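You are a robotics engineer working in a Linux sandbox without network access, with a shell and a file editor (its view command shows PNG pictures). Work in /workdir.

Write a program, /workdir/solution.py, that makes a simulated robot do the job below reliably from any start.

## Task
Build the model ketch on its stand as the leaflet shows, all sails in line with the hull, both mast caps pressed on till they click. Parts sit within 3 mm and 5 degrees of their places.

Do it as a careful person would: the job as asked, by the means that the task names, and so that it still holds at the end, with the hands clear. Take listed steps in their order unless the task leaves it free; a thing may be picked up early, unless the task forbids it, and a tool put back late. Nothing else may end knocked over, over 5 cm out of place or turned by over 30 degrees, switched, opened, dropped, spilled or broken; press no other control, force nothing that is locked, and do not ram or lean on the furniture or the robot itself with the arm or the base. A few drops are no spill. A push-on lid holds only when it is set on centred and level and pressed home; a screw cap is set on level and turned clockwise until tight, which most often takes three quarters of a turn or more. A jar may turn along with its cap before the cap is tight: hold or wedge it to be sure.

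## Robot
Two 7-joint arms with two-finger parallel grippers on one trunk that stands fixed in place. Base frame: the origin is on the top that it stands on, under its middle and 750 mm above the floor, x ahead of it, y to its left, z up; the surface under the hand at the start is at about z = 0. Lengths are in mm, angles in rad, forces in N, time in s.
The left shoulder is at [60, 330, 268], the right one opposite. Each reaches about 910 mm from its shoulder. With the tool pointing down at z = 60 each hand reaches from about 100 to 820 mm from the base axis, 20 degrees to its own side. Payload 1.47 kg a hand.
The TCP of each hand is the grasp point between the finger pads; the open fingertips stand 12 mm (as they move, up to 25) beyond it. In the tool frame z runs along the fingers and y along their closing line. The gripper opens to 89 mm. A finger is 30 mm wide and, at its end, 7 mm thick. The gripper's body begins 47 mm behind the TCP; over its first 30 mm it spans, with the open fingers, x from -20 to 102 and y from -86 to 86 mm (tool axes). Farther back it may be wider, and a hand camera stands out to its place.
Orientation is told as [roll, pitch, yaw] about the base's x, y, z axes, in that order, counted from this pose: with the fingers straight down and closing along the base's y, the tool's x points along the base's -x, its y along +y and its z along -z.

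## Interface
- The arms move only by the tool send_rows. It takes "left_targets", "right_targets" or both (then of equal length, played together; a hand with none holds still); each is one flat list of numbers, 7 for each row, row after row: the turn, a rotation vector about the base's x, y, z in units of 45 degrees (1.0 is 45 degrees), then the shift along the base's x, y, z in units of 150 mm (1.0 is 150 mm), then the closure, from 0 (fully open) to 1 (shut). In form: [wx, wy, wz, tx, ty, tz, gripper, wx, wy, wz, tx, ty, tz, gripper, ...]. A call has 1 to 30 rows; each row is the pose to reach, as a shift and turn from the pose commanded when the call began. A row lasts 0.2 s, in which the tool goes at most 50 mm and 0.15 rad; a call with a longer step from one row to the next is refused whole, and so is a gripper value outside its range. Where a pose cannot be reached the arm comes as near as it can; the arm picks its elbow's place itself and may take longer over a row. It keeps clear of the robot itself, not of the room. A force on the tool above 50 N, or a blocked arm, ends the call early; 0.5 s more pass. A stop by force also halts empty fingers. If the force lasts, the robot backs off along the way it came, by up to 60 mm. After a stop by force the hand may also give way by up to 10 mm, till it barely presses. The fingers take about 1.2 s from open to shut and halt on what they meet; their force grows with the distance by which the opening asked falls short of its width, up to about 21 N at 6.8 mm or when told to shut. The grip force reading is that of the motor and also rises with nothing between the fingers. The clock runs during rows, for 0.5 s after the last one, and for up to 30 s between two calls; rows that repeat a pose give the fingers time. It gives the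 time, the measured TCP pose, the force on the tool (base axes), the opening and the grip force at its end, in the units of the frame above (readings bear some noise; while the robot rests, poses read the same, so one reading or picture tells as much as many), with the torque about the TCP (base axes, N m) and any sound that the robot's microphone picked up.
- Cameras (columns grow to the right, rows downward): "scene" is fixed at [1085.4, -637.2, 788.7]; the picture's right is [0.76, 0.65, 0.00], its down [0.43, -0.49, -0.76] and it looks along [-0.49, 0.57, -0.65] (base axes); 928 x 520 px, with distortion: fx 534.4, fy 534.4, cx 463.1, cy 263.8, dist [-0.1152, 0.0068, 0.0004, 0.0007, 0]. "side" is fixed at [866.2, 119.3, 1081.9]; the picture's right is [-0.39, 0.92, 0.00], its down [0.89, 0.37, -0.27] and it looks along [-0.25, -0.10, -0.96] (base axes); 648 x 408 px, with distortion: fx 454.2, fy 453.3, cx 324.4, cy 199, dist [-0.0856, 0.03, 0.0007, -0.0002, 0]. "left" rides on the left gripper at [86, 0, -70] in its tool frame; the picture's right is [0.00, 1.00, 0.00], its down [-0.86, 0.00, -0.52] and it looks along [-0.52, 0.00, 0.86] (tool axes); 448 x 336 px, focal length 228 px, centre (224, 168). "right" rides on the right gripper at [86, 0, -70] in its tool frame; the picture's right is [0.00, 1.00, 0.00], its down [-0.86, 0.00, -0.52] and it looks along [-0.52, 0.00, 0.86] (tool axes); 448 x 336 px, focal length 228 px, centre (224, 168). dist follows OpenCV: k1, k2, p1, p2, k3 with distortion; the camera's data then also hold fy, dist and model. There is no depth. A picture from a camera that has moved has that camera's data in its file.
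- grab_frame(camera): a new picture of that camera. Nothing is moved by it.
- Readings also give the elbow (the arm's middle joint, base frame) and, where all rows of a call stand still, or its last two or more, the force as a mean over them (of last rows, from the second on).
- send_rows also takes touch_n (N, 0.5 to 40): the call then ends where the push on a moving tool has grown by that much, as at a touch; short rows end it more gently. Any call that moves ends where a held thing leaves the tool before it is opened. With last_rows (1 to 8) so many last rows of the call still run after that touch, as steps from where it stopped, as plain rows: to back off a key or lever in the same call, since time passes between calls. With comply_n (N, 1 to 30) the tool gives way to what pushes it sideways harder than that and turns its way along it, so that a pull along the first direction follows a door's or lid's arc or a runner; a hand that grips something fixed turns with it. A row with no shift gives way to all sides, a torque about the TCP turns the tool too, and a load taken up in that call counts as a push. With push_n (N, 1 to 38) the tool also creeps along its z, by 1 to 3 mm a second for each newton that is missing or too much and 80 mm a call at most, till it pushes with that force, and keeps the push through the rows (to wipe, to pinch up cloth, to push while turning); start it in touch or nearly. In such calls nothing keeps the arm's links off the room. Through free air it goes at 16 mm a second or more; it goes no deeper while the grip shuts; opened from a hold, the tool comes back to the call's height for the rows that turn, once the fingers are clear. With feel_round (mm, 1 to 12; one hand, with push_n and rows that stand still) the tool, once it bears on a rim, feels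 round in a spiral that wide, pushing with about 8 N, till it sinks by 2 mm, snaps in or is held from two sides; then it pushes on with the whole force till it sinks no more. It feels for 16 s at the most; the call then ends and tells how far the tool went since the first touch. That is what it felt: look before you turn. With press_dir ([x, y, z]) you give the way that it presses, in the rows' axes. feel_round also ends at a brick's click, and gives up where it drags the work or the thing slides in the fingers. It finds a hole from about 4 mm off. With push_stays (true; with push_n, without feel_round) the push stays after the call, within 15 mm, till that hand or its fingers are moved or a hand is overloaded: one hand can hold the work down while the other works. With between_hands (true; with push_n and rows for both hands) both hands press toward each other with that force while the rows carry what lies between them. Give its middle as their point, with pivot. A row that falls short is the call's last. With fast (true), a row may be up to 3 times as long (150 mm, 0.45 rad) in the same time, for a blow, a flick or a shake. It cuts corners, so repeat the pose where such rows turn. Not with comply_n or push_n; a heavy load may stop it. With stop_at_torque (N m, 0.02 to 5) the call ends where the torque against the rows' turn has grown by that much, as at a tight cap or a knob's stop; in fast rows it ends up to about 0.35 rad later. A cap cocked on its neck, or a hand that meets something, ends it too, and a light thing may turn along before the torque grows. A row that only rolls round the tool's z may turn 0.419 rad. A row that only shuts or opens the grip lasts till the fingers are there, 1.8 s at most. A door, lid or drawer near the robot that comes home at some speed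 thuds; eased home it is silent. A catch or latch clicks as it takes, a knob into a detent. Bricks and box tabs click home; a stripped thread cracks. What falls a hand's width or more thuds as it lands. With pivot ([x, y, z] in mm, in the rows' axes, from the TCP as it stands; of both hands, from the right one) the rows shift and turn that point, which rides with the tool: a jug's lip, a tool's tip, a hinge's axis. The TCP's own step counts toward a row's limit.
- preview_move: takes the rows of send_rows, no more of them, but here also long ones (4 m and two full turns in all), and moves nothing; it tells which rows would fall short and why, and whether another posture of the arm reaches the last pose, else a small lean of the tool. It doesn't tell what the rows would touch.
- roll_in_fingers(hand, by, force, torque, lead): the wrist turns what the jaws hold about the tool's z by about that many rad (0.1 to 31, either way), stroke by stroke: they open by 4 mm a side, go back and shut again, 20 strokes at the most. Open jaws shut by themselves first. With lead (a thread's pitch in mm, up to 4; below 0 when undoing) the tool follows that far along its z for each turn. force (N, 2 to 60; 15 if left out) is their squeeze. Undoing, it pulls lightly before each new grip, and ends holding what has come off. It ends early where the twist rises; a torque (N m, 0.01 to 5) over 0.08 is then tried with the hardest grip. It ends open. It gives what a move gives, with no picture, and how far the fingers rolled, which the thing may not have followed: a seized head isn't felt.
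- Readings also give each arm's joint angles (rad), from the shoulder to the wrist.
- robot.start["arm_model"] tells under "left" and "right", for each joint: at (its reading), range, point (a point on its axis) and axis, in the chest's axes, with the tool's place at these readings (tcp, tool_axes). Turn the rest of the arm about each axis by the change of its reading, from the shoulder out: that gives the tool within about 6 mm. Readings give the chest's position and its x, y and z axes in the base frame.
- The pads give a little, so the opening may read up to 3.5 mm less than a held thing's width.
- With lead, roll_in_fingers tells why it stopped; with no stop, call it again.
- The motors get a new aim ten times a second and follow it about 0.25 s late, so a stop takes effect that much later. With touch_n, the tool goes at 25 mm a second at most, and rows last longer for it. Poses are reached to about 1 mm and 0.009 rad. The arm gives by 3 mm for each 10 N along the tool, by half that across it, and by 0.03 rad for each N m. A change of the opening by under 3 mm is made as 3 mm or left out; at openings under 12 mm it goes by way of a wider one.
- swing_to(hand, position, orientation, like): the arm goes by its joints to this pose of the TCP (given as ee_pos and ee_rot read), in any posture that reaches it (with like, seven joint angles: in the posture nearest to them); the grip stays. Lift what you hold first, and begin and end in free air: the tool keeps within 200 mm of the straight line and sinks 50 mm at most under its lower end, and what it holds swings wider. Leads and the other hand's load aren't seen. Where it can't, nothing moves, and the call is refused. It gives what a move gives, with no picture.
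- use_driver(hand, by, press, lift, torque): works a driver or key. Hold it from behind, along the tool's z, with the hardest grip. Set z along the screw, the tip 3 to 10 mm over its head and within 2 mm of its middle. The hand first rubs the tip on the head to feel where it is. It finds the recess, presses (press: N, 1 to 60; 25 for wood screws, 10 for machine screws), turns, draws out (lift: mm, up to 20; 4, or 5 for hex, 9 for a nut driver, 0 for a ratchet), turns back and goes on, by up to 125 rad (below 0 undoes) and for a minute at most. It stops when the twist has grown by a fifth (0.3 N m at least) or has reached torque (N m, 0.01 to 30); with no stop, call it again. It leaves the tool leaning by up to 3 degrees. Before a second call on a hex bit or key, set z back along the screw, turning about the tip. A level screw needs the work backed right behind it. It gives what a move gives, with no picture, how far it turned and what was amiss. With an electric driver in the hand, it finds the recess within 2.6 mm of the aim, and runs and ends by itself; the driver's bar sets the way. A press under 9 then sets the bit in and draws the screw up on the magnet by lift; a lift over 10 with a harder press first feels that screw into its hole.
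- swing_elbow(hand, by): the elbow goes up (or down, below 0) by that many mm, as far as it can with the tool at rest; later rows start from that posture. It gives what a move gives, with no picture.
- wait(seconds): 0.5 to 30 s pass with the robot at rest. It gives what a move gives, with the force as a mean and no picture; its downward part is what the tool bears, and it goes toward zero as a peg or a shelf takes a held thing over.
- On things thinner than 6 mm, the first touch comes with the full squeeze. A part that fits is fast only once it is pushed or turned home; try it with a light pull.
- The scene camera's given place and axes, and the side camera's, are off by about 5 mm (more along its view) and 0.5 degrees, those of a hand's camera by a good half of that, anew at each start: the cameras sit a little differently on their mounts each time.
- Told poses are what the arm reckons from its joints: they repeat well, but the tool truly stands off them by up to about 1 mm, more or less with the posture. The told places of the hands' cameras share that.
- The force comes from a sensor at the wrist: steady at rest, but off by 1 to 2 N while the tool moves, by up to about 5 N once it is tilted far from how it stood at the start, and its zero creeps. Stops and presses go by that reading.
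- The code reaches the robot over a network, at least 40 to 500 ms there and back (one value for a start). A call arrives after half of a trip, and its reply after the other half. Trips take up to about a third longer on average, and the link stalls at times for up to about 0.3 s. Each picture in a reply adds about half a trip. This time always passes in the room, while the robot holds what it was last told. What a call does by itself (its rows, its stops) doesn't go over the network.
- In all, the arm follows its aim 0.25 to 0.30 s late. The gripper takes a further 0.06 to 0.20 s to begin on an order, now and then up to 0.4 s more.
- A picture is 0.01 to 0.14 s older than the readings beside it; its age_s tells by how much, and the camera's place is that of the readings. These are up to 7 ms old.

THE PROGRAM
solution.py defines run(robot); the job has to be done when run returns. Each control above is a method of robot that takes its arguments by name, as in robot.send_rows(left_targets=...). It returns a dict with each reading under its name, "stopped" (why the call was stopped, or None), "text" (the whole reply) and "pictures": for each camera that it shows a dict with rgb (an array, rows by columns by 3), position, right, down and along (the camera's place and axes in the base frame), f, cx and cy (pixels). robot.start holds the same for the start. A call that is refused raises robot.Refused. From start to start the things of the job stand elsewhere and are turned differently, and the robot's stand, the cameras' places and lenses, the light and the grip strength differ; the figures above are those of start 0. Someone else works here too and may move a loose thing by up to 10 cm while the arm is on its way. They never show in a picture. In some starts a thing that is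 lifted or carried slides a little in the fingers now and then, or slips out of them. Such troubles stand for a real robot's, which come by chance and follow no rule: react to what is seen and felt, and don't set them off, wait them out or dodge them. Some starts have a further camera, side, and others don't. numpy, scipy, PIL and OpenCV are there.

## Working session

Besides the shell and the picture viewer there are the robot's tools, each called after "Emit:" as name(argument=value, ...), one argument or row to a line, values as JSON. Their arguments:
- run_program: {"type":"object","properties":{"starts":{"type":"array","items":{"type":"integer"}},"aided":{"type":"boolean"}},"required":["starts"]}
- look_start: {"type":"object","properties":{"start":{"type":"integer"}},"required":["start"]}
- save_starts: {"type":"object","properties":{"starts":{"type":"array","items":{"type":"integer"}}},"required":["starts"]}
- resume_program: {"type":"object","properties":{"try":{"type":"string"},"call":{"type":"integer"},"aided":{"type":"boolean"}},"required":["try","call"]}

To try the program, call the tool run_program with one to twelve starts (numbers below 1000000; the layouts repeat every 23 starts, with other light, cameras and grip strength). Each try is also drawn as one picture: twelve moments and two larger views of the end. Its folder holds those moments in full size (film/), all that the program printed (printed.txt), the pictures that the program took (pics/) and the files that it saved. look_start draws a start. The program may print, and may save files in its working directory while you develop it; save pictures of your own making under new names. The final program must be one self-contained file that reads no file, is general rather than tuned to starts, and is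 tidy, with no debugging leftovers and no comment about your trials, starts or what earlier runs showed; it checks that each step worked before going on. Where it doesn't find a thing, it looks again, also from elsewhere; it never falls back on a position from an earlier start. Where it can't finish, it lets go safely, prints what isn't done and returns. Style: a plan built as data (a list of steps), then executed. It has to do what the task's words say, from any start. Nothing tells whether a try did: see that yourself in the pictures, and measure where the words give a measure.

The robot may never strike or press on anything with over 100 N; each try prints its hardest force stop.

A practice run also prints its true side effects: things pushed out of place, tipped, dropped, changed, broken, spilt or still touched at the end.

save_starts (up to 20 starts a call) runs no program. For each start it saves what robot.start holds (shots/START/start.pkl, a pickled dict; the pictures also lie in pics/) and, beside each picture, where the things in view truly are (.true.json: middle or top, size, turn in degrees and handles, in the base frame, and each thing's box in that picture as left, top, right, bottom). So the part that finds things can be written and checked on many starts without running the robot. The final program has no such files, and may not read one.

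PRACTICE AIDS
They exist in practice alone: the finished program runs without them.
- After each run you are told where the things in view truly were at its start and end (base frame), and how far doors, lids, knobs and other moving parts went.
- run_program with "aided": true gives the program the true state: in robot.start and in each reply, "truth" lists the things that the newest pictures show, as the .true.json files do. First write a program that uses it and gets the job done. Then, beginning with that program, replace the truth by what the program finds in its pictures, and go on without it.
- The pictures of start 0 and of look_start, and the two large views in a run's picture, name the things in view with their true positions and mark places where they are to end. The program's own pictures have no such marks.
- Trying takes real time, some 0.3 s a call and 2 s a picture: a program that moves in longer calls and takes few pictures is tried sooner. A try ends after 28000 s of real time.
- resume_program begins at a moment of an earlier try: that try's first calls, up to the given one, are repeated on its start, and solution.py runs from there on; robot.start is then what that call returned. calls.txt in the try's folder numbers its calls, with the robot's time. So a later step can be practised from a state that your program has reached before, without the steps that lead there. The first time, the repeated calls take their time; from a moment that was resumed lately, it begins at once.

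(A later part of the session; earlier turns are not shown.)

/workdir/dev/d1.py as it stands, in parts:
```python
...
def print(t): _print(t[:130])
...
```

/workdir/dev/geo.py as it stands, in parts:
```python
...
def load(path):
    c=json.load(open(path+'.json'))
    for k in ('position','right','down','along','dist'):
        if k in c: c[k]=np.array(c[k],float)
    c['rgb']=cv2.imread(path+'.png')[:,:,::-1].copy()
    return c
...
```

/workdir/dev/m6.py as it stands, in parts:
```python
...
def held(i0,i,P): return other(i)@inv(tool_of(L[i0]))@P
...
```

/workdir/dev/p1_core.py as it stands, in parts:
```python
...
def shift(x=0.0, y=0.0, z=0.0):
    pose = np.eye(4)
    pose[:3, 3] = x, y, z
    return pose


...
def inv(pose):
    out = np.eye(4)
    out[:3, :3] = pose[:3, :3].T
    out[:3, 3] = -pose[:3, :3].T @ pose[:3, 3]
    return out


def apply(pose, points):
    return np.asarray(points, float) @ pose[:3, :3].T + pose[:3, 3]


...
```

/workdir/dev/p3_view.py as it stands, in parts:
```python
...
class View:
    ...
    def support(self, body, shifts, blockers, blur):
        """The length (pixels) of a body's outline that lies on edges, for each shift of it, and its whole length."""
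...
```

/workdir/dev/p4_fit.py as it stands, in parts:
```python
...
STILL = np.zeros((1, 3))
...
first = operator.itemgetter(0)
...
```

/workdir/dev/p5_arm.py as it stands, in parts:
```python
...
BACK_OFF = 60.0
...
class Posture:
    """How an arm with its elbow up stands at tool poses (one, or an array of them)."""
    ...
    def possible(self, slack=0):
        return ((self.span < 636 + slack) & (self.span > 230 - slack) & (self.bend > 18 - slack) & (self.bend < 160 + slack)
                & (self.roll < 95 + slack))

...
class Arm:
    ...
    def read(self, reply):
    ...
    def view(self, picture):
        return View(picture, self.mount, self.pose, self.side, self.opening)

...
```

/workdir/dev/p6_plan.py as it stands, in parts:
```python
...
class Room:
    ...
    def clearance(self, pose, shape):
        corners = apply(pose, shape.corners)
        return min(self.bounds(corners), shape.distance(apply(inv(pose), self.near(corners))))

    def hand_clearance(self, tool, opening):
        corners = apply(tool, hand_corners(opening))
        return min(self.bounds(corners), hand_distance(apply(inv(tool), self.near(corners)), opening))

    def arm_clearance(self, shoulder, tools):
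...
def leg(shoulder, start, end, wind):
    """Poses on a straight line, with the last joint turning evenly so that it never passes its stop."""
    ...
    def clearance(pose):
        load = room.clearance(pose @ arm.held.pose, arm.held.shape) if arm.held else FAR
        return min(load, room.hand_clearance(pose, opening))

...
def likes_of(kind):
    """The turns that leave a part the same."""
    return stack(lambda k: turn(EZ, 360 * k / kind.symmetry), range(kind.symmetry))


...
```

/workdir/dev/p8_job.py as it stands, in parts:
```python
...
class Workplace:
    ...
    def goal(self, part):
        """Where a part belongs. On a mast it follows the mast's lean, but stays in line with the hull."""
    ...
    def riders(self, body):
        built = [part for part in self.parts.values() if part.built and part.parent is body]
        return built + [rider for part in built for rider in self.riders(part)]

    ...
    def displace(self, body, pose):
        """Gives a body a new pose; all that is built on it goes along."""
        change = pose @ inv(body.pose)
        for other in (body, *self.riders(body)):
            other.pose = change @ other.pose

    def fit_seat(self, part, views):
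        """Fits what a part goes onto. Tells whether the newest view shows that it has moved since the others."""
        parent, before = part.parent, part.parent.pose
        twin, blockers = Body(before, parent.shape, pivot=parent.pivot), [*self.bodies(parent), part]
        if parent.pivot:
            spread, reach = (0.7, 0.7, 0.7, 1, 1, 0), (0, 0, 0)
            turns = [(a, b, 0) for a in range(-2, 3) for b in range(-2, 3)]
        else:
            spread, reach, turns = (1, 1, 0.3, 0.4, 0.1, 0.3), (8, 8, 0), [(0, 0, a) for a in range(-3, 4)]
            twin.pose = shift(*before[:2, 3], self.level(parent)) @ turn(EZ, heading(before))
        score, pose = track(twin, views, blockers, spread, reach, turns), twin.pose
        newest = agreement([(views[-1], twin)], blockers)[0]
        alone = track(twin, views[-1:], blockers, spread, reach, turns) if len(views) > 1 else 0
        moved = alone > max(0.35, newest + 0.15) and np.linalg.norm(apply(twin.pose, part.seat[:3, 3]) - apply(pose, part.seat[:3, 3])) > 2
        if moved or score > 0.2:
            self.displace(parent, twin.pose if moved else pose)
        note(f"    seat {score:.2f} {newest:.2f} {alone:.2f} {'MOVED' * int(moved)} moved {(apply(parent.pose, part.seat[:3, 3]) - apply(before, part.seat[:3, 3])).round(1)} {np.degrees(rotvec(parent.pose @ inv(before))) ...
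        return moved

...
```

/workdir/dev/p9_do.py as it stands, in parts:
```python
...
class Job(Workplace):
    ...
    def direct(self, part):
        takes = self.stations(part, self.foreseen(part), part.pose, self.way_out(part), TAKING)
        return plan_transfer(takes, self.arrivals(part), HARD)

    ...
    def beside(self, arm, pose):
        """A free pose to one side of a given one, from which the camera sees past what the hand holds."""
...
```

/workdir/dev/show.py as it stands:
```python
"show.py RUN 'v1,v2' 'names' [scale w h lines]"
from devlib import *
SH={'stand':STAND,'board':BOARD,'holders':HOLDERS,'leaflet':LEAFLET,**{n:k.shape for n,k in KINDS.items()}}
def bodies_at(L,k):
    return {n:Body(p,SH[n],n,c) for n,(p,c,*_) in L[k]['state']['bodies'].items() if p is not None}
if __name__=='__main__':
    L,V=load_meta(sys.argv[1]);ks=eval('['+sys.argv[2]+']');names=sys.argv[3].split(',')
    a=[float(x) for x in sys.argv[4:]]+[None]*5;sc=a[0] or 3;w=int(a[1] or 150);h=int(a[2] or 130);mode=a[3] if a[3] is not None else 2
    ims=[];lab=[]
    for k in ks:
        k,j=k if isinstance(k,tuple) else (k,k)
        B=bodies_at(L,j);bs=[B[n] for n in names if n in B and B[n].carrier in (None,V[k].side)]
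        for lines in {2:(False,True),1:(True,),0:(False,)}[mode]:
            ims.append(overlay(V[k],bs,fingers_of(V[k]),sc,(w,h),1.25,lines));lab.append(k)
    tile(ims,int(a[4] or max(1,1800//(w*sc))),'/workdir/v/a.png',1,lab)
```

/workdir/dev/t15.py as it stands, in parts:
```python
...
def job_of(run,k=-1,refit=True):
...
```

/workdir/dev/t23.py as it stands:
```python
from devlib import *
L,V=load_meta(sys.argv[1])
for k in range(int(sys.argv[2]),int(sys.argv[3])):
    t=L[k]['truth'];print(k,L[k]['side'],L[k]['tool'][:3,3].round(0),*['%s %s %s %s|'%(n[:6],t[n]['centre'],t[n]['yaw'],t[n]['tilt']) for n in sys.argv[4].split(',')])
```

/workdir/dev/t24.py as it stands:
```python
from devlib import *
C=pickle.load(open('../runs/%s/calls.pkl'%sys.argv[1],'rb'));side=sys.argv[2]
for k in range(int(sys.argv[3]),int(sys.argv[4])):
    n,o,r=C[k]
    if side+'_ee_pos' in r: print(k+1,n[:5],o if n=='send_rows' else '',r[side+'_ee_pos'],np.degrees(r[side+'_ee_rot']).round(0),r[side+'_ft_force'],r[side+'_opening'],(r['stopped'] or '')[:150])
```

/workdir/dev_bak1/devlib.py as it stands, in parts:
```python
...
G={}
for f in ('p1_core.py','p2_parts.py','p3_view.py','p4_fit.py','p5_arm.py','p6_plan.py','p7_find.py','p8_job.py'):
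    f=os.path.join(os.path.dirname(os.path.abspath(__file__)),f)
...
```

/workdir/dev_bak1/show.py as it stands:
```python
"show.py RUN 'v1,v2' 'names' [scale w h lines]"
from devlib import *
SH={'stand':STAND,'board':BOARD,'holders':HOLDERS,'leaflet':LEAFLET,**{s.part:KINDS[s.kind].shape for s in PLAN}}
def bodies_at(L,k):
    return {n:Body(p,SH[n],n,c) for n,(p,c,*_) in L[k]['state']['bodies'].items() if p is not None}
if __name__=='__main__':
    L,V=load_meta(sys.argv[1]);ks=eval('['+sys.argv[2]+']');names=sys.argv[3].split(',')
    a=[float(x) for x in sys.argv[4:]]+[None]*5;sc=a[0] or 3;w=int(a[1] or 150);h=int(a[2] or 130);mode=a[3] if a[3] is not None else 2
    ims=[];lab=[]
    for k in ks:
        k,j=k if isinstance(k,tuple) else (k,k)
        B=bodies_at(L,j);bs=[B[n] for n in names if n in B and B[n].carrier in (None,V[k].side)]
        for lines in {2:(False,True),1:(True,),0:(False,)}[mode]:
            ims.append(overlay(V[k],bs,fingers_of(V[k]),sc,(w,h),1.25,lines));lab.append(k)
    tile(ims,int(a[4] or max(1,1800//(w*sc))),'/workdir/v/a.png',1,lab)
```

```bash
cd /workdir/dev; for s in 0 3 6 8 12; do echo "--- $s"; grep -B4 "does not sit right" ../runs/027_start$s/log.txt | grep -v "^--\|SETB" | head -8| cut -c1-170; done; echo; grep -h "error\|  fed" ../runs/027_start{0,3}/log.txt | cut -d']' -f2- | cut -c1-100
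```

```text
--- 0
[1229 t1455 c907 v172]     fed True short 5.2 aside 2.1 rel [ 2.3  0.3 -0.7]
[1239 t1470 c917 v174]     seat 0.53 0.47 0.47  moved [ 0.1 -0.9 -0.1] [-0.1  0.   0. ]
[1239 t1470 c917 v174]   examined long mast seat 2 views 0.64 (0.65) at [499.2 -14.9 185.1] hd 89.9 tilt 0.1 TRUE [499.0, -15.0, 185.0] 91.0 0
[1239 t1470 c917 v174]     error long mast [ 3.2 -0.1 -0.4] 1.9 [-0.  -0.1 -0.5]
--- 3
[1019 t1140 c849 v162]     fed True short -4.0 aside 0.3 rel [ 0.2 -0.9 -1.5]
[1027 t1152 c859 v164]     seat 0.45 0.45 0.47  moved [ 0.9 -0.1  2.1] [-0.1 -0.  -0.3]
[1027 t1152 c859 v164]   examined lifebuoy seat 2 views 0.58 (0.60) at [ 550.7 -228.6  111.5] hd 118.9 tilt 0.4 TRUE [551.0, -228.0, 111.0] -2.0 0
[1027 t1152 c859 v164]     error lifebuoy [ 0.1  1.  -4.1] 2.7 [ 0.2 -0.2 30.6]
--- 6
[820 t618 c351 v65]     fed True short 0.1 aside 0.5 rel [ 0.5 -0.1  0.1]
[829 t633 c362 v67]     seat 0.63 0.63 0.63  moved [-0.1 -3.6  0. ] [ 0.1 -0.   2.8]
[830 t633 c362 v67]   examined blue hull seat 2 views 0.58 (0.59) at [ 450.2 -110.4   88.3] hd 90.0 tilt 0.1 TRUE [450.0, -110.0, 88.0] 90.0 0
[830 t633 c362 v67]     error blue hull [ 4.2 -0.2 -0.1] 2.8 [ 0.  -0.1 -2.8]
[879 t706 c418 v79]     fed True short 0.2 aside 0.4 rel [-0.4  0.   0.2]
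[890 t722 c430 v81]     seat 0.62 0.53 0.54  moved [ 5.4 -2.8  0.1] [ 0.1 -0.  -2.7]
[891 t722 c430 v81]   examined blue hull seat 2 views 0.59 (0.59) at [ 449.9 -110.7   88.1] hd 90.2 tilt 0.2 TRUE [450.0, -110.0, 88.0] 90.0 0
[891 t722 c430 v81]     error blue hull [ 2.5  5.4 -0.2] 2.8 [ 0.1 -0.2  2.8]
--- 8
[503 t345 c232 v47]     fed True short -0.5 aside 0.1 rel [ 0.   0.  -0.5]
[513 t362 c244 v49]     seat 0.64 0.54 0.55  moved [ 0.4 -3.7  0.1] [-0.1 -0.   3. ]
[514 t362 c244 v49]   examined blue hull seat 2 views 0.58 (0.58) at [ 449.7 -110.9   87.9] hd 90.6 tilt 0.1 TRUE [450.0, -110.0, 88.0] 90.0 0
[514 t362 c244 v49]     error blue hull [ 3.9  0.3 -0.4] 2.8 [ 0.1 -0.  -2.8]
[560 t428 c300 v61]     fed True short -0.9 aside 0.3 rel [ 0.  -0.3 -0.9]
[567 t438 c308 v63]     seat 0.55 0.55 0.55  moved [3.8 0.8 0.1] [ 0.1 -0.  -3. ]
[568 t438 c308 v63]   examined blue hull seat 2 views 0.62 (0.62) at [ 449.7 -111.5   87.6] hd 90.3 tilt 0.2 TRUE [450.0, -110.0, 88.0] 90.0 0
[568 t438 c308 v63]     error blue hull [-1.1  3.4 -0.7] 3.1 [-0.1 -0.2  3.1]
--- 12
[561 t465 c303 v53]     fed True short -0.4 aside 0.2 rel [ 0.1 -0.2 -0.4]
[569 t477 c313 v55]     seat 0.60 0.60 0.60  moved [-2.1 -1.9  0.1] [ 0.1 -0.  -2.3]
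[570 t477 c313 v55]   examined blue hull seat 2 views 0.64 (0.64) at [500.  -60.3  87.5] hd 89.9 tilt 0.4 TRUE [500.0, -59.0, 88.0] 90.0 0
[570 t477 c313 v55]     error blue hull [ 2.2 -2.  -0.8] 2.3 [ 0.4 -0.2  2.2]

     fed True short -0.2 aside 1.2 rel [-1.1 -0.2 -0.2]
     error red hull [-1.3 -0.4 -0.4] 0.3 [-0.2 -0.2 -0. ]
     fed True short -0.1 aside 0.5 rel [ 0.5 -0.1 -0.1]
     error blue hull [ 1.4 -1.6 -0.1] 3.3 [ 0.3 -0.   3.2]
     fed True short 1.4 aside 1.1 rel [-1.1 -0.3  1.3]
     error rudder [-0.5 -0.2  0.9] 2.5 [-0.2 -2.5 -0.1]
     fed True short -0.9 aside 1.6 rel [-1.   0.2  1.7]
     error bowsprit [ 1.   0.2 -0.2] 0.8 [ 0.8 -0.2  0.2]
     fed True short 0.1 aside 0.3 rel [-0.1 -0.3  0.1]
     error cask [-0.  0. -0.] 0.9 [-0.6 -0.7 -0.1]
     fed True short 0.5 aside 0.7 rel [ 0.5 -0.4  0.5]
     error hatch [-0.2 -0.  -0.1] 0.5 [-1.000e-01 -8.000e-01 -1.798e+02]
     fed True short 0.2 aside 0.4 rel [-0.2 -0.3  0.2]
     error dinghy [ 0.1  0.2 -0.5] 1.1 [0.  0.  1.1]
     fed True short 0.6 aside 0.7 rel [ 0.2 -0.5  0.6]
     error cabin [ 0.2 -0.2  0.6] 1.5 [  0.3  -2.3 179.5]
     fed True short 0.1 aside 0.6 rel [-0.3  0.5  0.1]
     error lifebuoy [0.1 0.2 0.4] 0.4 [-0.1 -0.4 29.9]
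     fed True short -0.2 aside 0.8 rel [ 0.5 -0.1 -0.3]
     error short mast [ 0.4 -0.  -0.4] 0.3 [ 0.1 -0.3 -0.1]
     fed True short 5.2 aside 2.1 rel [ 2.3  0.3 -0.7]
     error long mast [ 3.2 -0.1 -0.4] 1.9 [-0.  -0.1 -0.5]
     error long mast [ 5.7 -1.4 -0.6] 4.6 [-0.1  0.1 -0.7]
     fed False short 545.5 aside 7.6 rel [  77.1 7648.2  653.5]
     fed True short 0.2 aside 0.7 rel [-0.6 -0.2  0.2]
     error red hull [-0.5 -0.4 -0. ] 0.9 [-0.9 -0.1  0.2]
     fed True short -0.7 aside 0.6 rel [ 0.1 -0.6 -0.7]
     error blue hull [-0.1  0.6 -0.6] 0.7 [-0.6 -0.1 -0.3]
     fed True short -0.9 aside 1.1 rel [-1.1 -0.  -0.9]
     error rudder [-0.7  0.3  1. ] 2.4 [-0.2 -2.4  0.4]
     fed True short -1.5 aside 0.7 rel [-1.5 -0.8 -0.4]
     error bowsprit [ 0.4 -0.1  0.1] 0.9 [0.8 0.4 0.1]
     fed True short 2.9 aside 4.1 rel [-0.6 -0.5  2.1]
     fed True short 2.8 aside 0.5 rel [-0.  -0.3  2.7]
     fed True short -0.5 aside 0.8 rel [-1.1 -0.4 -0.5]
     error cask [ 0.1 -0.  -0.3] 0.2 [-1.000e-01  3.000e-01  1.799e+02]
     fed True short -0.1 aside 0.5 rel [ 0.2 -0.5 -0.1]
     error hatch [-0.2 -0.1 -0. ] 0.6 [-0.1  0.6 -0. ]
     fed True short -0.6 aside 0.1 rel [-0.1 -0.4 -0.6]
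     error dinghy [-0.4  0.2 -0.6] 0.5 [-6.000e-01 -1.000e-01 -1.796e+02]
     fed True short 0.7 aside 0.2 rel [ 0.2 -0.2  0.7]
     error cabin [ 0.1  0.2 -0.5] 1.5 [ 1.1 -0.7 -0.9]
     fed True short -4.0 aside 0.3 rel [ 0.2 -0.9 -1.5]
     error lifebuoy [ 0.1  1.  -4.1] 2.7 [ 0.2 -0.2 30.6]
     error lifebuoy [  0.7   7.  -11.6] 5.9 [ 0.4 -0.5 29.3]
     error lifebuoy [  3.4  73.8 -49.8] 15.4 [ 0.7 -0.8 29.1]
     error lifebuoy [-136.6 3131.7 -751.1] 43.6 [ 0.4 -0.9 30.3]
     error lifebuoy [-136.7 3140.1 -752.6] 43.4 [ 0.6 -0.7 30.3]
     error lifebuoy [-136.6 3140.5 -754.1] 43.2 [ 0.8 -0.5 30.3]
     error lifebuoy [-136.4 3141.7 -753.7] 43.1 [ 1.  -0.3 30.3]
```

```bash
cd /workdir/dev; python - <<'E'
def sub(f,a,b,n=1):
    s=open(f).read();assert s.count(a)>=1,(f,a);open(f,'w').write(s.replace(a,b) if n==0 else s.replace(a,b,n))
sub('p8_job.py','''        change = pose @ inv(body.pose)
        for other in (body, *self.riders(body)):
            other.pose = change @ other.pose
''','''        for rider in self.riders(body):
            rider.pose = pose @ inv(body.pose) @ rider.pose
        body.pose = pose
''')
sub('p8_job.py','''        if parent.pivot:
            spread, reach = (0.7''','''        if sum(view.support(twin, STILL, blockers, 0)[1] for view in views) < 60:
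            return False
        if parent.pivot:
            spread, reach = (0.7''')
E
echo 6; grep -B9 -m1 "no free way" ../runs/027_start6/log.txt | cut -c1-190;  grep -B3 "no free way" ../runs/027_start6/log.txt | sed -n 5,14p | cut -c1-190; echo 0;grep -B4 -m1 "no free way" ../runs/027_start0/log.txt | cut -c1-190; echo 19; grep -A40 "== fit blue" ../runs/027_start19/log.txt | cut -c1-190
```

```text
6
[964 t832 c515 v99]   examined bowsprit holder 2 views 0.68 (0.71) at [549.9 210.8  24.9] hd 90.1 tilt 0.2 TRUE [550.0, 209.0, 25.0] -29.0 90
[965 t832 c515 v99]   take bowsprit left cost 8.7 tilt 0 grasp [49.   0.  22.8] z [ 0.  0. -1.] x [-1.  0.  0.] open 26
[968 t838 c519 v100]     hover 0.67 at [550.  210.9  24.9] hd 90.0 tilt 0.2 TRUE [550.0, 209.0, 25.0] -29.0 90
[972 t845 c524 v101]     gripped 7.9 force [ 0.   0.5 -0.4]
[975 t848 c529 v103]     held [0.62 0.65] gain [0.01 0.02]  opening 7.9 moved [ 0.8  0.  -0.6] [-0.1 -0.4  0.1] force [-0.1  0.6 -0.6]
[980 t853 c534 v104]     held [0.64 0.64] gain [0.02 0.03]  opening 7.9 moved [ 0.7  0.  -0.5] [-0.  -0.4  0.2] force [ 0.   0.6 -0.5]
[980 t853 c534 v104]     seat 0.61 0.61 0.00  moved [ 0.7 -0.1  0. ] [ 0.1 -0.1 -0.3]
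[982 t855 c537 v105]     held [0.63 0.65] gain [0.01 0.02]  opening 7.9 moved [ 0.6 -0.  -0.4] [-0.1 -0.5  0.2] force [ 0.1  0.5 -0.5]
[982 t855 c537 v105]     seat 0.63 0.63 0.65  moved [-0.  -0.1 -0.1] [-0.   0.  -0.2]
[984 t855 c537 v105] SETBACK no free way
--
[1038 t931 c593 v115]     seat 0.62 0.62 0.00  moved [-0.3 -0.1  0.1] [0.1 0.  0. ]
[1042 t936 c598 v116]     held [0.63 0.66] gain [0.02 0.03]  opening 7.9 moved [ 0.2  0.  -0.5] [-0.1 -0.   0.2] force [ 0.   0.7 -0.3]
[1043 t936 c598 v116]     seat 0.64 0.65 0.66  moved [ 0.1 -0.  -0.3] [-0.1  0.  -0. ]
[1044 t936 c598 v116] SETBACK no free way
--
[1143 t1066 c699 v133]     lead 0.65 0.54
[1143 t1066 c699 v133]   examined cask ground 2 views 0.65 (0.65) at [ 527.1 -332.5   18.9] hd 165.1 tilt 90.2 TRUE [526.0, -333.0, 18.0] -15.0 90
[1159 t1066 c699 v133]   take cask right cost 17.7 tilt 60 grasp [-19.7   0.   30. ] z [ 0.5   0.   -0.87] x [-0.87  0.   -0.5 ] open 34.1
[1168 t1066 c699 v133] SETBACK no free way
0
[674 t688 c386 v74]     held [0.63 0.68] gain [0. 0.]  opening 8.1 moved [ 0.   0.  -0.3] [-0.  -0.1 -0.1] force [0.6 0.6 0.6]
[674 t688 c386 v74]     seat 0.62 0.62 0.00  moved [ 0.8 -0.2  0.2] [ 0.1 -0.1 -0.1]
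[678 t693 c391 v75]     held [0.64 0.68] gain [-0.   -0.01]  opening 8.1 moved [ 0.2 -0.1 -0.4] [ 0.  -0.1  0. ] force [0.  0.7 0.5]
[678 t693 c391 v75]     seat 0.63 0.66 0.67  moved [-0.   0.3  0. ] [0. 0. 0.]
[681 t693 c391 v75] SETBACK no free way
19
[330 t220 c142 v29] == fit blue hull
[346 t245 c157 v31]     lead 0.55 0.22
[346 t245 c157 v31]   examined blue hull ground 2 views 0.55 (0.55) at [769.6 216.4  34.1] hd 90.3 tilt 0.4 TRUE [769.0, 218.0, 34.0] 90.0 0
[348 t245 c157 v31]   take blue hull left cost 5.9 tilt 8 grasp [0.  1.6 8.6] z [ 0.   -0.14 -0.99] x [-1.  0.  0.] open 75.8
[351 t252 c161 v32]     hover 0.68 at [769.6 216.8  34.4] hd 90.3 tilt 0.2 TRUE [769.0, 218.0, 34.0] 90.0 0
[355 t259 c166 v33]     gripped 58.5 force [0.  0.4 1.1]
[358 t262 c171 v35]     held [0.71 0.72] gain [-0. -0.]  opening 58.5 moved [-0.1 -0.4  0.3] [-0.5  0.2  0.2] force [ 0.   0.1 -1.3]
[360 t264 c172 v35]    STOPPED stopped in row 5 (left hand): the held thing left the tool; the commanded pose is now the 
[360 t264 c172 v35] SETBACK the blue hull slipped out
[371 t285 c186 v37]   review 0.48 [0.6 0.1]
[403 t296 c194 v39]   search blue hull 2 views [0.49, 0.23, 0.04, 0.01]
[418 t325 c202 v41]     lead 0.38 0.30
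[418 t325 c202 v41]   examined blue hull ground 2 views 0.32 (0.38) at [782.1 212.9  22.7] hd 91.8 tilt 179.5 TRUE [786.0, 218.0, 30.0] 90.0 16
[419 t325 c202 v41] SETBACK no grasp serves for the blue hull
[428 t344 c213 v43]   review 0.53 [0.3 0. ]
[437 t357 c221 v45]     lead 0.33 0.51
[437 t357 c221 v45]   examined blue hull ground 2 views 0.51 (0.54) at [787.3 216.6  30. ] hd 90.1 tilt 15.0 TRUE [786.0, 218.0, 30.0] 90.0 16
[437 t357 c221 v45]   handy? blue hull None
[442 t357 c221 v45]   stopovers [23] enough 34
[442 t357 c221 v45]   take blue hull left cost 23.4 tilt 43 grasp [-30.1   2.8  11.1] z [-0.68 -0.28 -0.68] x [-0.71  0.    0.71] open 75.8
[447 t371 c226 v46]     hover 0.62 at [786.9 217.8  30.2] hd 90.2 tilt 15.7 TRUE [786.0, 218.0, 30.0] 90.0 16
[451 t378 c231 v47]     gripped 59.3 force [-1.1 -0.2  2.3]
[456 t381 c236 v49]     held [0.16 0.25] gain [ 0.06 -0.07]  opening 58.5 moved [-0.4  0.2 -0.1] [-0.4  0.1 -0.4] force [-1.4  1.5 -2. ]
[468 t395 c243 v50]     held [0.13 0.23] gain [ 0.02 -0.05]  opening 57.7 moved [-0.3 -0.1 -0.6] [-0.1  0.4 -0.1] force [ 1.3 -1.5 -2.7]
[470 t398 c246 v50]       left 4.6 against 2.2 across [-0.4  0.2  0. ] aside [0. 0. 0.] None
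[471 t399 c247 v50]       left 4.6 against 4.4 across [ 0.7 -0.2  0. ] aside [-0.1  0.   0. ] None
[474 t402 c250 v50]   handy? blue hull 0
[483 t417 c261 v52]     lead 0.51 0.34
[483 t417 c261 v52]   examined blue hull ground 2 views 0.58 (0.58) at [630.  155.   34.4] hd -141.7 tilt 0.3 TRUE [628.0, 154.0, 34.0] -142.0 0
[483 t417 c261 v52]   take blue hull left cost 0.0 tilt 0 grasp [0.  0.  6.2] z [ 0.  0. -1.] x [-1.  0.  0.] open 75.8
[486 t424 c265 v53]     hover 0.66 at [629.9 155.6  34.4] hd -141.6 tilt 0.4 TRUE [628.0, 154.0, 34.0] -142.0 0
[490 t431 c270 v54]     gripped 57.7 force [ 0.2 -0.1  0.8]
[496 t434 c275 v56]     held [0.71 0.72] gain [0.01 0.01]  opening 57.7 moved [-0.6  0.   0.1] [-0.2  0.  -0. ] force [-0.5  0.1 -1.7]
[498 t434 c275 v56] SETBACK no free way
[500 t434 c275 v56] SETBACK no free way
[502 t434 c275 v56] SETBACK no free way
[505 t434 c275 v56] SETBACK no free way
[507 t434 c275 v56] SETBACK no free way
[528 t460 c285 v56] END
```

```bash
cd /workdir/dev; cat > t28.py <<'E'
from t15 import *
def setup(run,k):
    job=job_of(run,k);e=job.L[k];arm=job.arms[e['side']=='right'];arm.pose=arm.aim=e['tool'];arm.opening=e['open']
    arm.wind=float(Posture(arm.shoulder,arm.pose).wind)
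    for p in job.parts.values():
        if p.carrier==arm.side: arm.held=p
    return job,arm
def why(job,arm,goal,opening):
    room=job.room(arm)
    def cl(p): return (round(room.hand_clearance(p,opening),1),round(room.clearance(p@arm.held.pose,arm.held.shape),1) if arm.held else 20)
    for p in (arm.pose,goal):
        P=Posture(arm.shoulder,p);print(p[:3,3].round(0),cl(p),'span %.0f bend %.0f roll %.0f wind %.0f'%(P.span,P.bend,P.roll,P.wind),room.arm_clearance(arm.shoulder,p[None]))
    for h in (160,240,320,400):
        a,b=[shift(z=max(0,h-p[2,3]))@p for p in (arm.pose,goal)];last,w,out=arm.pose,arm.wind,[]
        for s in (a,b,goal):
            ps,w=leg(arm.shoulder,last,s,w);last=s;ps=np.array(ps);P=Posture(arm.shoulder,ps)
            out.append((bool(P.possible(8).all()),int(P.span.max()),int(P.bend.min()),int(P.roll.max()),float(min(min(cl(p)) for p in ps)),round(float(room.arm_clearance(arm.shoulder,ps)))))
        print(h,out)
if __name__=='__main__':
    job,arm=setup('027_start19',55);p=arm.held
    for like in likes_of(p.kind):
        pose=shift(z=10)@job.goal(p)@shift(z=13)@inv(p.pose);o=job.beside(arm,pose);print(o is None)
        why(job,arm,shift(z=30)@pose if o is None else o,arm.opening)
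    job,arm=setup('027_start6',132);p=job.parts['cask'];t=job.direct(p);print(t.arm.side,arm.side,t.cost)
    why(job,t.arm,p.pose@t.first@t.grasp@shift(z=-BACK_OFF),80)
E
python t28.py
```

```text
False
[633. 158.  60.] (18.0, np.float64(-1.5)) span 523 bend 48 roll 0 wind -55 20.0
[489. -66. 127.] (18.0, 20.0) span 515 bend 54 roll 0 wind 47 20.0
160 [(True, 539, 50, 0, -9.5, 20), (True, 537, 58, 0, 18.0, 20), (True, 518, 54, 0, 18.0, 20)]
240 [(True, 565, 50, 0, -9.8, 20), (True, 563, 69, 0, 18.0, 20), (True, 543, 54, 0, 18.0, 20)]
320 [(True, 600, 50, 0, -9.2, 20), (True, 598, 82, 0, 18.0, 20), (True, 576, 54, 0, 18.0, 20)]
400 [(False, 644, 50, 0, -9.7, 20), (True, 642, 99, 0, 18.0, 20), (True, 620, 54, 0, 18.0, 20)]
right right 17.764394835191435
[ 519. -325.   79.] (np.float64(15.8), 20) span 387 bend 38 roll 0 wind 31 20.0
[ 545. -263.   68.] (np.float64(-7.3), 20) span 554 bend 95 roll 40 wind 147 4.401700799448449
160 [(True, 406, 40, 0, 18.0, 20), (True, 554, 52, 40, 18.0, 19), (True, 554, 94, 40, -7.3, 4)]
240 [(True, 440, 41, 0, 18.0, 20), (True, 565, 65, 42, 18.0, 20), (True, 562, 94, 41, -7.3, 4)]
320 [(True, 485, 41, 0, 18.0, 20), (True, 586, 78, 44, 18.0, 20), (True, 581, 94, 44, -7.3, 4)]
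400 [(True, 537, 41, 0, 18.0, 20), (True, 614, 91, 49, 18.0, 20), (True, 607, 94, 48, -7.3, 4)]
```

```bash
cd /workdir/dev; awk '/== fit cask/,/slipped out/' ../runs/027_start3/log.txt | grep -v " seat 0"| cut -d']' -f2- | cut -c1-170; echo; awk '/== fit cabin/,/nowhere/' ../runs/027_start12/log.txt | grep -v "lead"| cut -c1-190
```

```text
 == fit cask
     lead 0.64 0.00
   examined cask ground 2 views 0.62 (0.64) at [756.1 -64.4  21. ] hd -0.3 tilt 0.1 TRUE [756.0, -64.0, 21.0] 1.0 0
   take cask right cost 3.5 tilt 15 grasp [-4.7 -0.  33.4] z [ 0.26  0.   -0.97] x [0.97 0.   0.26] open 34.1
     hover 0.54 at [755.8 -64.2  21. ] hd 14.7 tilt 0.1 TRUE [756.0, -64.0, 21.0] 1.0 0
     gripped 15.9 force [-0.5  0.2  0.3]
     held [0.44 0.4 ] gain [0.04 0.02]  opening 15.9 moved [0.1 0.  0.1] [0.  0.1 0. ] force [-0.3  0.3  0.1]
     held [0.34 0.39] gain [0.08 0.05]  opening 15.9 moved [ 0.   0.1 -0. ] [-0.2  0.7 -0.1] force [-0.3  0.2  0.3]
     held [0.34 0.38] gain [0.04 0.05]  opening 15.9 moved [ 0.  -0.1 -0. ] [-0.2  0.7 -0. ] force [-0.6  0.4  0.4]
     held [0.31 0.35] gain [0.06 0.05]  opening 15.9 moved [-0.  -0.1 -0.1] [-0.1  0.5 -0. ] force [-0.5  0.3  0.5]
       left 7.7 against 1.5 across [ 0.1  0.3 -0. ] aside [0. 0. 0.] None
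       left 0.3 against 1.0 across [-0.3 -0.6  0. ] aside [ 0.1 -0.  -0. ] None
       left 0.1 against 3.6 across [-0.7  0.4 -0. ] aside [ 0.  -0.2  0. ] None
     held [0.24 0.38] gain [ 0.09 -0.07] SLID opening 15.9 moved [ 2.1  0.  -1.5] [-0.1 -6.4 -0. ] force [-1.4  0.8  3.9]
     fed True short 2.9 aside 4.1 rel [-0.6 -0.5  2.1]
     held [0.39 0.3 ] gain [ 0.05 -0.  ]  opening 15.9 moved [ 0.3  0.1 -0. ] [-0.   0.8 -0. ] force [-0.6  0.4  0.3]
     held [0.37 0.3 ] gain [0.01 0.01]  opening 15.9 moved [ 0.2  0.  -0. ] [-0.   0.6 -0. ] force [-0.6  0.3  0.3]
     held [0.38 0.32] gain [-0.   -0.01]  opening 15.9 moved [ 0.2 -0.  -0. ] [0.  0.5 0. ] force [-0.6  0.3  0.4]
       left 2.7 against 3.4 across [-1.1 -0.5  0. ] aside [0. 0. 0.] None
       left 2.7 against 2.8 across [-0.4 -0.3  0. ] aside [-0.4 -0.2  0. ] None
     held [0.37 0.32] gain [ 0.01 -0.01]  opening 15.9 moved [ 0.1 -0.  -0. ] [-0.  0. -0.] force [-0.9 -0.3  3.1]
     fed True short 2.8 aside 0.5 rel [-0.  -0.3  2.7]
 SETBACK the cask does not go in
   review 0.52 [0. 0.]
     held [0.26 0.27] gain [ 0.24 -0.21] SLID opening 15.7 moved [ 5.7  0.2 -5. ] [ 0.1 -2.   0. ] force [-0.4  0.5  0.4]
       left 11.0 against 1.6 across [0.3 0.2 0. ] aside [0. 0. 0.] None
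       left 11.0 against 1.7 across [1.8 0.7 0. ] aside [0. 0. 0.] None
       left 11.0 against 1.8 across [1.6 0.6 0. ] aside [0.7 0.3 0. ] None
       left 10.8 against 2.2 across [0.2 0.  0. ] aside [1.3 0.5 0. ] None
       left 10.4 against 3.0 across [0.5 0.1 0. ] aside [1.3 0.5 0. ] None
   handy? cask 3
     lead 0.61 0.00
   examined cask ground 2 views 0.60 (0.61) at [754.5 -64.   21. ] hd -0.1 tilt 0.2 TRUE [754.0, -64.0, 21.0] 3.0 0
   take cask right cost 3.4 tilt 15 grasp [-4.7 -0.  33.4] z [ 0.26  0.   -0.97] x [0.97 0.   0.26] open 34.1
     hover 0.55 at [754.5 -64.4  21. ] hd 14.9 tilt 0.2 TRUE [754.0, -64.0, 21.0] 3.0 0
     gripped 15.7 force [-0.4  0.6  0.4]
     held [0.41 0.38] gain [0.06 0.04]  opening 15.7 moved [-0.   0.   0.2] [-0.1 -0.  -0. ] force [-0.4  0.5  0.2]
    HEARD thud
    STOPPED stopped in row 8 (right hand): the held thing left the tool; the commanded pose is now the
 SETBACK the cask slipped out

[853 t869 c651 v119] == fit cabin
[861 t886 c663 v121]   examined cabin ground 2 views 0.55 (0.62) at [ 458.4 -437.4   25.4] hd 154.0 tilt 0.6 TRUE [458.0, -437.0, 25.0] -26.0 0
[866 t886 c663 v121]   take cabin right cost 9.7 tilt 7 grasp [12.6  0.  30.1] z [-0.13  0.   -0.99] x [-0.99  0.    0.13] open 48.8
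[869 t893 c666 v122]     hover 0.49 at [ 458.3 -437.1   25.5] hd 153.8 tilt 0.8 TRUE [458.0, -437.0, 25.0] -26.0 0
[872 t899 c671 v123]     gripped 30.8 force [ 0.1 -0.3 -0.3]
[875 t902 c676 v125]     held [0.68 0.64] gain [0. 0.]  opening 30.8 moved [0.2 0.  0.3] [ 0.1 -1.1  0.1] force [ 0.2 -0.3 -0.7]
[877 t904 c677 v125]    HEARD thud
[877 t905 c679 v125]    STOPPED stopped in row 1 (right hand): the held thing left the tool; the commanded pose is now the
[877 t905 c679 v125] SETBACK the cabin slipped out
[889 t922 c690 v127]   review 0.43 [0.2 0.2]
[925 t945 c709 v132]   search cabin 5 views [0.5, 0.31, 0.22, 0.22, 0.19, 0.16]
[939 t982 c720 v134]   examined cabin ground 2 views 0.18 (0.52) at [ 520.7 -519.6   15.7] hd 70.9 tilt 88.3 TRUE [520.0, -519.0, 16.0] -109.0 88
[950 t1003 c735 v136]   examined cabin ground 2 views -0.04 (0.20) at [ 395.3 -298.7   29.4] hd -168.7 tilt 89.9 TRUE [520.0, -519.0, 16.0] -109.0 88
[959 t1021 c748 v138]   examined cabin ground 2 views -0.01 (0.19) at [ 394.1 -343.6   29.3] hd -5.7 tilt 90.2 TRUE [520.0, -519.0, 16.0] -109.0 88
[1033 t1102 c807 v149]   search cabin 11 views [0.3, 0.29, 0.28, 0.28, 0.26, 0.23]
[1052 t1143 c816 v151]   examined cabin ground 2 views 0.18 (0.22) at [ 747.4 -307.1   15.4] hd 90.4 tilt 88.2 TRUE [520.0, -519.0, 16.0] -109.0 88
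[1063 t1158 c824 v153]   examined cabin ground 2 views 0.19 (0.24) at [ 747.3 -333.9   15.4] hd 89.7 tilt 88.3 TRUE [520.0, -519.0, 16.0] -109.0 88
[1074 t1181 c837 v155]   examined cabin ground 2 views -0.04 (0.22) at [398.  342.9  29.3] hd -134.1 tilt 90.0 TRUE [520.0, -519.0, 16.0] -109.0 88
[1202 t1326 c954 v178]   search cabin 23 views [0.3, 0.3, 0.29, 0.21, 0.09, 0.07]
[1226 t1377 c967 v180]   examined cabin ground 2 views 0.18 (0.25) at [750.5  -4.1  26.9] hd 57.2 tilt 45.1 TRUE [520.0, -519.0, 16.0] -109.0 88
[1242 t1396 c977 v182]   examined cabin ground 2 views 0.18 (0.24) at [750.6 -20.5  27.2] hd 57.5 tilt 45.1 TRUE [520.0, -519.0, 16.0] -109.0 88
[1255 t1423 c990 v184]   examined cabin ground 2 views -0.27 (0.17) at [307.   22.6  13.2] hd -97.0 tilt 144.8 TRUE [520.0, -519.0, 16.0] -109.0 88
[1255 t1423 c990 v184] SETBACK the cabin is nowhere to be seen
```

```bash
cd /workdir/dev; cat > t29.py <<'E'
from devlib import *
import glob
TN={"red hull":"red lower hull","blue hull":"blue upper hull","cask":"water cask","hatch":"fore hatch","cabin":"deck cabin"}
for d in sorted(glob.glob('../runs/%s_start*'%sys.argv[1])):
    L=pickle.load(open(d+'/meta.pkl','rb'));cur=None;out=[];n=0
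    for k,e in enumerate(L):
        h=[m for m,x in e['state']['bodies'].items() if x[1]==e['side']]
        if not h or 'cap' in h[0]: 
            if not any(x[1] for x in e['state']['bodies'].values()): cur=None
            continue
        t=e['truth'][TN.get(h[0],h[0])];p=apply(inv(e['tool']),t['centre']);g=e['tool'][2,:3]*-1
        if cur!=h[0]: cur=h[0];p0=p;n+=1;continue
        if np.linalg.norm(p-p0)>2: out.append('#%d v%d %s d%s g%s tilt%s'%(n,k,cur,(p-p0).round(0),g.round(1),t['tilt']));p0=p
    print(d[8:],n,'carries',*out,sep='\n   ' if out else ' ')
E
python t29.py '02[67]'; grep -H "slipped out" ../runs/02[67]*/log.txt | cut -c9-
```

```text
026_start0
   6
   carries
   #1 v23 dinghy d[-0. -1.  3.] g[ 0. -0.  1.] tilt1
   #4 v47 blue hull d[-3.  1.  1.] g[0. 0. 1.] tilt2
   #5 v60 rudder d[2. 1. 1.] g[0.1 0.  1. ] tilt2
026_start12
   4
   carries
   #1 v23 dinghy d[-2. -0.  2.] g[-0.8 -0.   0.6] tilt4
026_start19 3 carries
026_start3 3 carries
026_start6 5 carries
026_start8 6 carries
027_start0
   15
   carries
   #7 v85 bowsprit d[-0.  0.  2.] g[ 0. -0.  1.] tilt89
   #15 v185 long mast d[-9. -0. -0.] g[ 0. -0.  1.] tilt6
027_start12
   9
   carries
   #2 v38 red hull d[-6.  0.  4.] g[ 0. -0.  1.] tilt0
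027_start19
   4
   carries
   #3 v48 blue hull d[-4.  1.  2.] g[-0.7 -0.1  0.7] tilt17
   #3 v49 blue hull d[-1.  2.  0.] g[-0.7  0.2  0.7] tilt6
027_start3 11 carries
027_start6 9 carries
027_start8
   10
   carries
   #10 v152 cabin d[0. 0. 4.] g[-0.  0.  1.] tilt2
026_start0/log.txt:[358 t336 c158 v30] SETBACK the cabin slipped out
026_start19/log.txt:[318 t294 c158 v29] SETBACK the red hull slipped out
027_start0/log.txt:[1377 t1691 c1069 v186] SETBACK the long mast slipped out
027_start12/log.txt:[877 t905 c679 v125] SETBACK the cabin slipped out
027_start19/log.txt:[360 t264 c172 v35] SETBACK the blue hull slipped out
027_start3/log.txt:[763 t774 c544 v98] SETBACK the cask slipped out
```

```bash
cd /workdir/dev; grep -H "SLID" ../runs/02[67]*/log.txt | cut -c9- | sed 's/log.txt//' | cut -c1-160; python t23.py 027_start12 35 41 'red lower hull'; python - <<'E'
import pickle
for r,c in (('026_start0',158),('026_start19',158),('027_start12',679),('027_start19',172),('027_start3',544)):
    C=pickle.load(open('../runs/%s/calls.pkl'%r,'rb'));side='right' if 'right hand' in C[c-1][2]['stopped'] else 'left'
    print(r,[(x[2]['time'],[round(v) for v in x[2][side+'_ee_pos']],x[2][side+'_opening']) for x in C[c-9:c] if x[0]=='send_rows'])
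E
```

```text
026_start0/:[438 t473 c243 v48]     held [0.51 0.38] gain [ 0.22 -0.12] SLID opening 57.5 moved [-2.2  0.   0.3] [ 0.2 -1.5 -0.1] force [ 0.3 -0.1 -1.7]
026_start0/:[481 t559 c306 v60]     held [0.3  0.58] gain [ 0.12 -0.27] SLID opening 12.4 moved [ 4.7  0.6 -2.7] [-0.9  3.9  0.8] force [ 0.   0.1 -0.4]
027_start0/:[444 t347 c161 v31]     held [0.22 0.47] gain [ 0.35 -0.19] SLID opening 37.3 moved [-0.7  0.   2.7] [ 0.  -6.8 -0.2] force [-0.5  0.2  0. ]
027_start0/:[1367 t1677 c1067 v186]     held [0.47 0.56] gain [0.21 0.01] SLID opening 8.1 moved [-12.5  -0.1   5.8] [ 0.1 -4.5 -0. ] force [0.2 0.8 0.5]
027_start12/:[499 t377 c222 v39]     held [0.25 0.72] gain [ 0.63 -0.59] SLID opening 53.7 moved [-4.8 -0.   3.4] [ 0.4 -0.1 -0.1] force [ 0.5 -0.1 -0.8]
027_start12/:[722 t694 c495 v91]     held [0.28 0.4 ] gain [ 0.08 -0.09] SLID opening 15.9 moved [ 1.4 -0.1 -0.5] [ 0.1 -8.8  0. ] force [ 0.6  0.3 -0.7]
027_start12/:[798 t790 c581 v105]     held [0.54 0.44] gain [ 0.09 -0.02] SLID opening 21.9 moved [-2.2 -0.   2. ] [-0.1 -0.4  0.1] force [-0.8 -0.4  2.8]
027_start3/:[658 t651 c457 v85]     held [0.24 0.38] gain [ 0.09 -0.07] SLID opening 15.9 moved [ 2.1  0.  -1.5] [-0.1 -6.4 -0. ] force [-1.4  0.8  3.9]
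027_start3/:[717 t718 c508 v92]     held [0.26 0.27] gain [ 0.24 -0.21] SLID opening 15.7 moved [ 5.7  0.2 -5. ] [ 0.1 -2.   0. ] force [-0.4  0.5  0.4]
027_start3/:[827 t867 c616 v114]     held [0.41 0.34] gain [ 0.09 -0.05] SLID opening 15.7 moved [-1.  -0.1  0.4] [-0.  -0.6 -0. ] force [-1.   0.3  2.9]
027_start6/:[584 t336 c159 v33]     held [0.49 0.45] gain [ 0.12 -0.02] SLID opening 22.8 moved [-3.3 -0.1  2.4] [ 0.1  0.7 -0. ] force [-0.1  0.3 -0.1]
027_start8/:[932 t920 c686 v139]     held [0.33 0.56] gain [ 0.11 -0.03] SLID opening 23.6 moved [-0.2 -0.1  1.6] [-0.1 -8.5 -0.2] force [-0.9  0.4  3.4]
027_start8/:[1020 t1037 c765 v153]     held [0.19 0.43] gain [ 0.49 -0.14] SLID opening 30.8 moved [-0.5 -0.1  5.1] [-0.1 -1.5 -0.1] force [-0.7 -0.1 -0.1]
35 right [ 675. -285.   42.] red lo [675.0, -280.0, 28.0] 90.0 0|
36 right [ 675. -285.   62.] red lo [675.0, -279.0, 47.0] 90.0 0|
37 right [442. -65. 108.] red lo [442.0, -60.0, 93.0] 90.0 0|
38 right [501. -65.  97.] red lo [500.0, -54.0, 79.0] 90.0 0|
39 right [500. -70.  92.] red lo [500.0, -59.0, 74.0] 90.0 0|
40 right [501. -70.  76.] red lo [500.0, -59.0, 58.0] 90.0 0|
026_start0 [(322.5, [588, -496, 31], 37.3), (324.2, [588, -496, 52], 37.3), (325.5, [588, -496, 52], 37.3), (328.0, [588, -496, 171], 37.3), (330.7, [577, -440, 170], 37.3), (334.4, [565, -386, 170], 37.3), (336.9, [552, -330, 171], 3.9)]
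026_start19 [(285.4, [725, -285, 80], 71.5), (287.7, [725, -285, 38], 71.5), (288.8, [725, -285, 38], 71.5), (291.5, [725, -285, 38], 53.6), (292.5, [725, -285, 38], 53.6), (293.8, [725, -285, 58], 53.6), (294.3, [725, -285, 59], 37.7)]
027_start12 [(899.4, [448, -431, 42], 30.8), (900.4, [448, -431, 42], 30.8), (901.5, [447, -432, 62], 30.8), (902.5, [447, -432, 62], 30.8), (904.4, [447, -432, 222], 24.8), (905.7, [447, -432, 222], 0.0)]
027_start19 [(257.2, [769, 213, 42], 75.9), (259.5, [769, 213, 42], 58.5), (260.5, [769, 213, 42], 58.5), (261.8, [768, 213, 62], 58.5), (262.9, [768, 212, 62], 58.5), (264.8, [759, 214, 201], 3.1)]
027_start3 [(767.4, [750, -66, 44], 15.7), (768.4, [750, -66, 44], 15.7), (769.6, [750, -65, 65], 15.7), (770.7, [750, -65, 64], 15.7), (772.2, [750, -65, 144], 15.7), (774.4, [645, -122, 147], 0.0)]
```

```bash
cd /workdir/dev; python t24.py 027_start3 right 505 518 | cut -c1-120; python t23.py 027_start3 89 94 'water cask'; python show.py 027_start3 '(79,80),(84,85),(88,89),(91,92)' 'cask' 3 110 110 2 4
```

```text
506 send_ {} [748.1, -66.8, 61.1] [  -0.   21. -165.] [-0.5, 0.6, 0.4] 15.7 
507 send_ {} [747.2, -66.1, 60.8] [  -0.   21. -165.] [-0.4, 0.5, 0.4] 15.7 
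509 send_ {} [744.7, -66.5, 44.9] [   0.   24. -165.] [-2.3, -0.5, 6.0] 15.7 
510 send_ {} [744.9, -66.4, 44.9] [   0.   24. -165.] [-1.4, -0.2, 5.7] 15.7 
511 send_ {} [744.9, -66.3, 44.9] [  -0.   24. -165.] [-1.1, 0.0, 7.3] 15.7 
512 send_ {} [745.0, -66.3, 44.9] [  -0.   24. -165.] [0.4, 0.5, 7.4] 15.7 
513 send_ {} [745.0, -66.3, 44.9] [  -0.   24. -165.] [0.2, 0.4, 7.5] 15.7 
514 send_ {} [745.4, -66.4, 44.7] [  -0.   24. -165.] [-1.2, -0.2, 7.9] 15.7 
515 send_ {} [746.2, -66.1, 44.3] [  -0.   24. -165.] [-0.9, -0.1, 8.7] 15.7 
516 send_ {} [746.2, -66.1, 44.3] [  -0.   24. -165.] [-0.7, -0.1, 8.7] 15.7 
517 send_ {} [746.1, -66.0, 44.3] [  -0.   24. -165.] [-0.4, 0.6, 0.4] 24.9 
518 send_ {} [720.1, -74.0, 90.9] [  -0.   23. -165.] [-0.1, 0.5, 0.8] 24.9 
89 left [ 490. -167.  145.] water  [390.0, -421.0, 315.0] 76.0 15|
90 left [ 545. -163.  159.] water  [390.0, -421.0, 315.0] 76.0 15|
91 right [747. -66.  61.] water  [755.0, -64.0, 37.0] 3.0 9|
92 right [736. -73.  85.] water  [754.0, -64.0, 21.0] 3.0 0|
93 right [742. -98. 120.] water  [754.0, -64.0, 21.0] 3.0 0|
```

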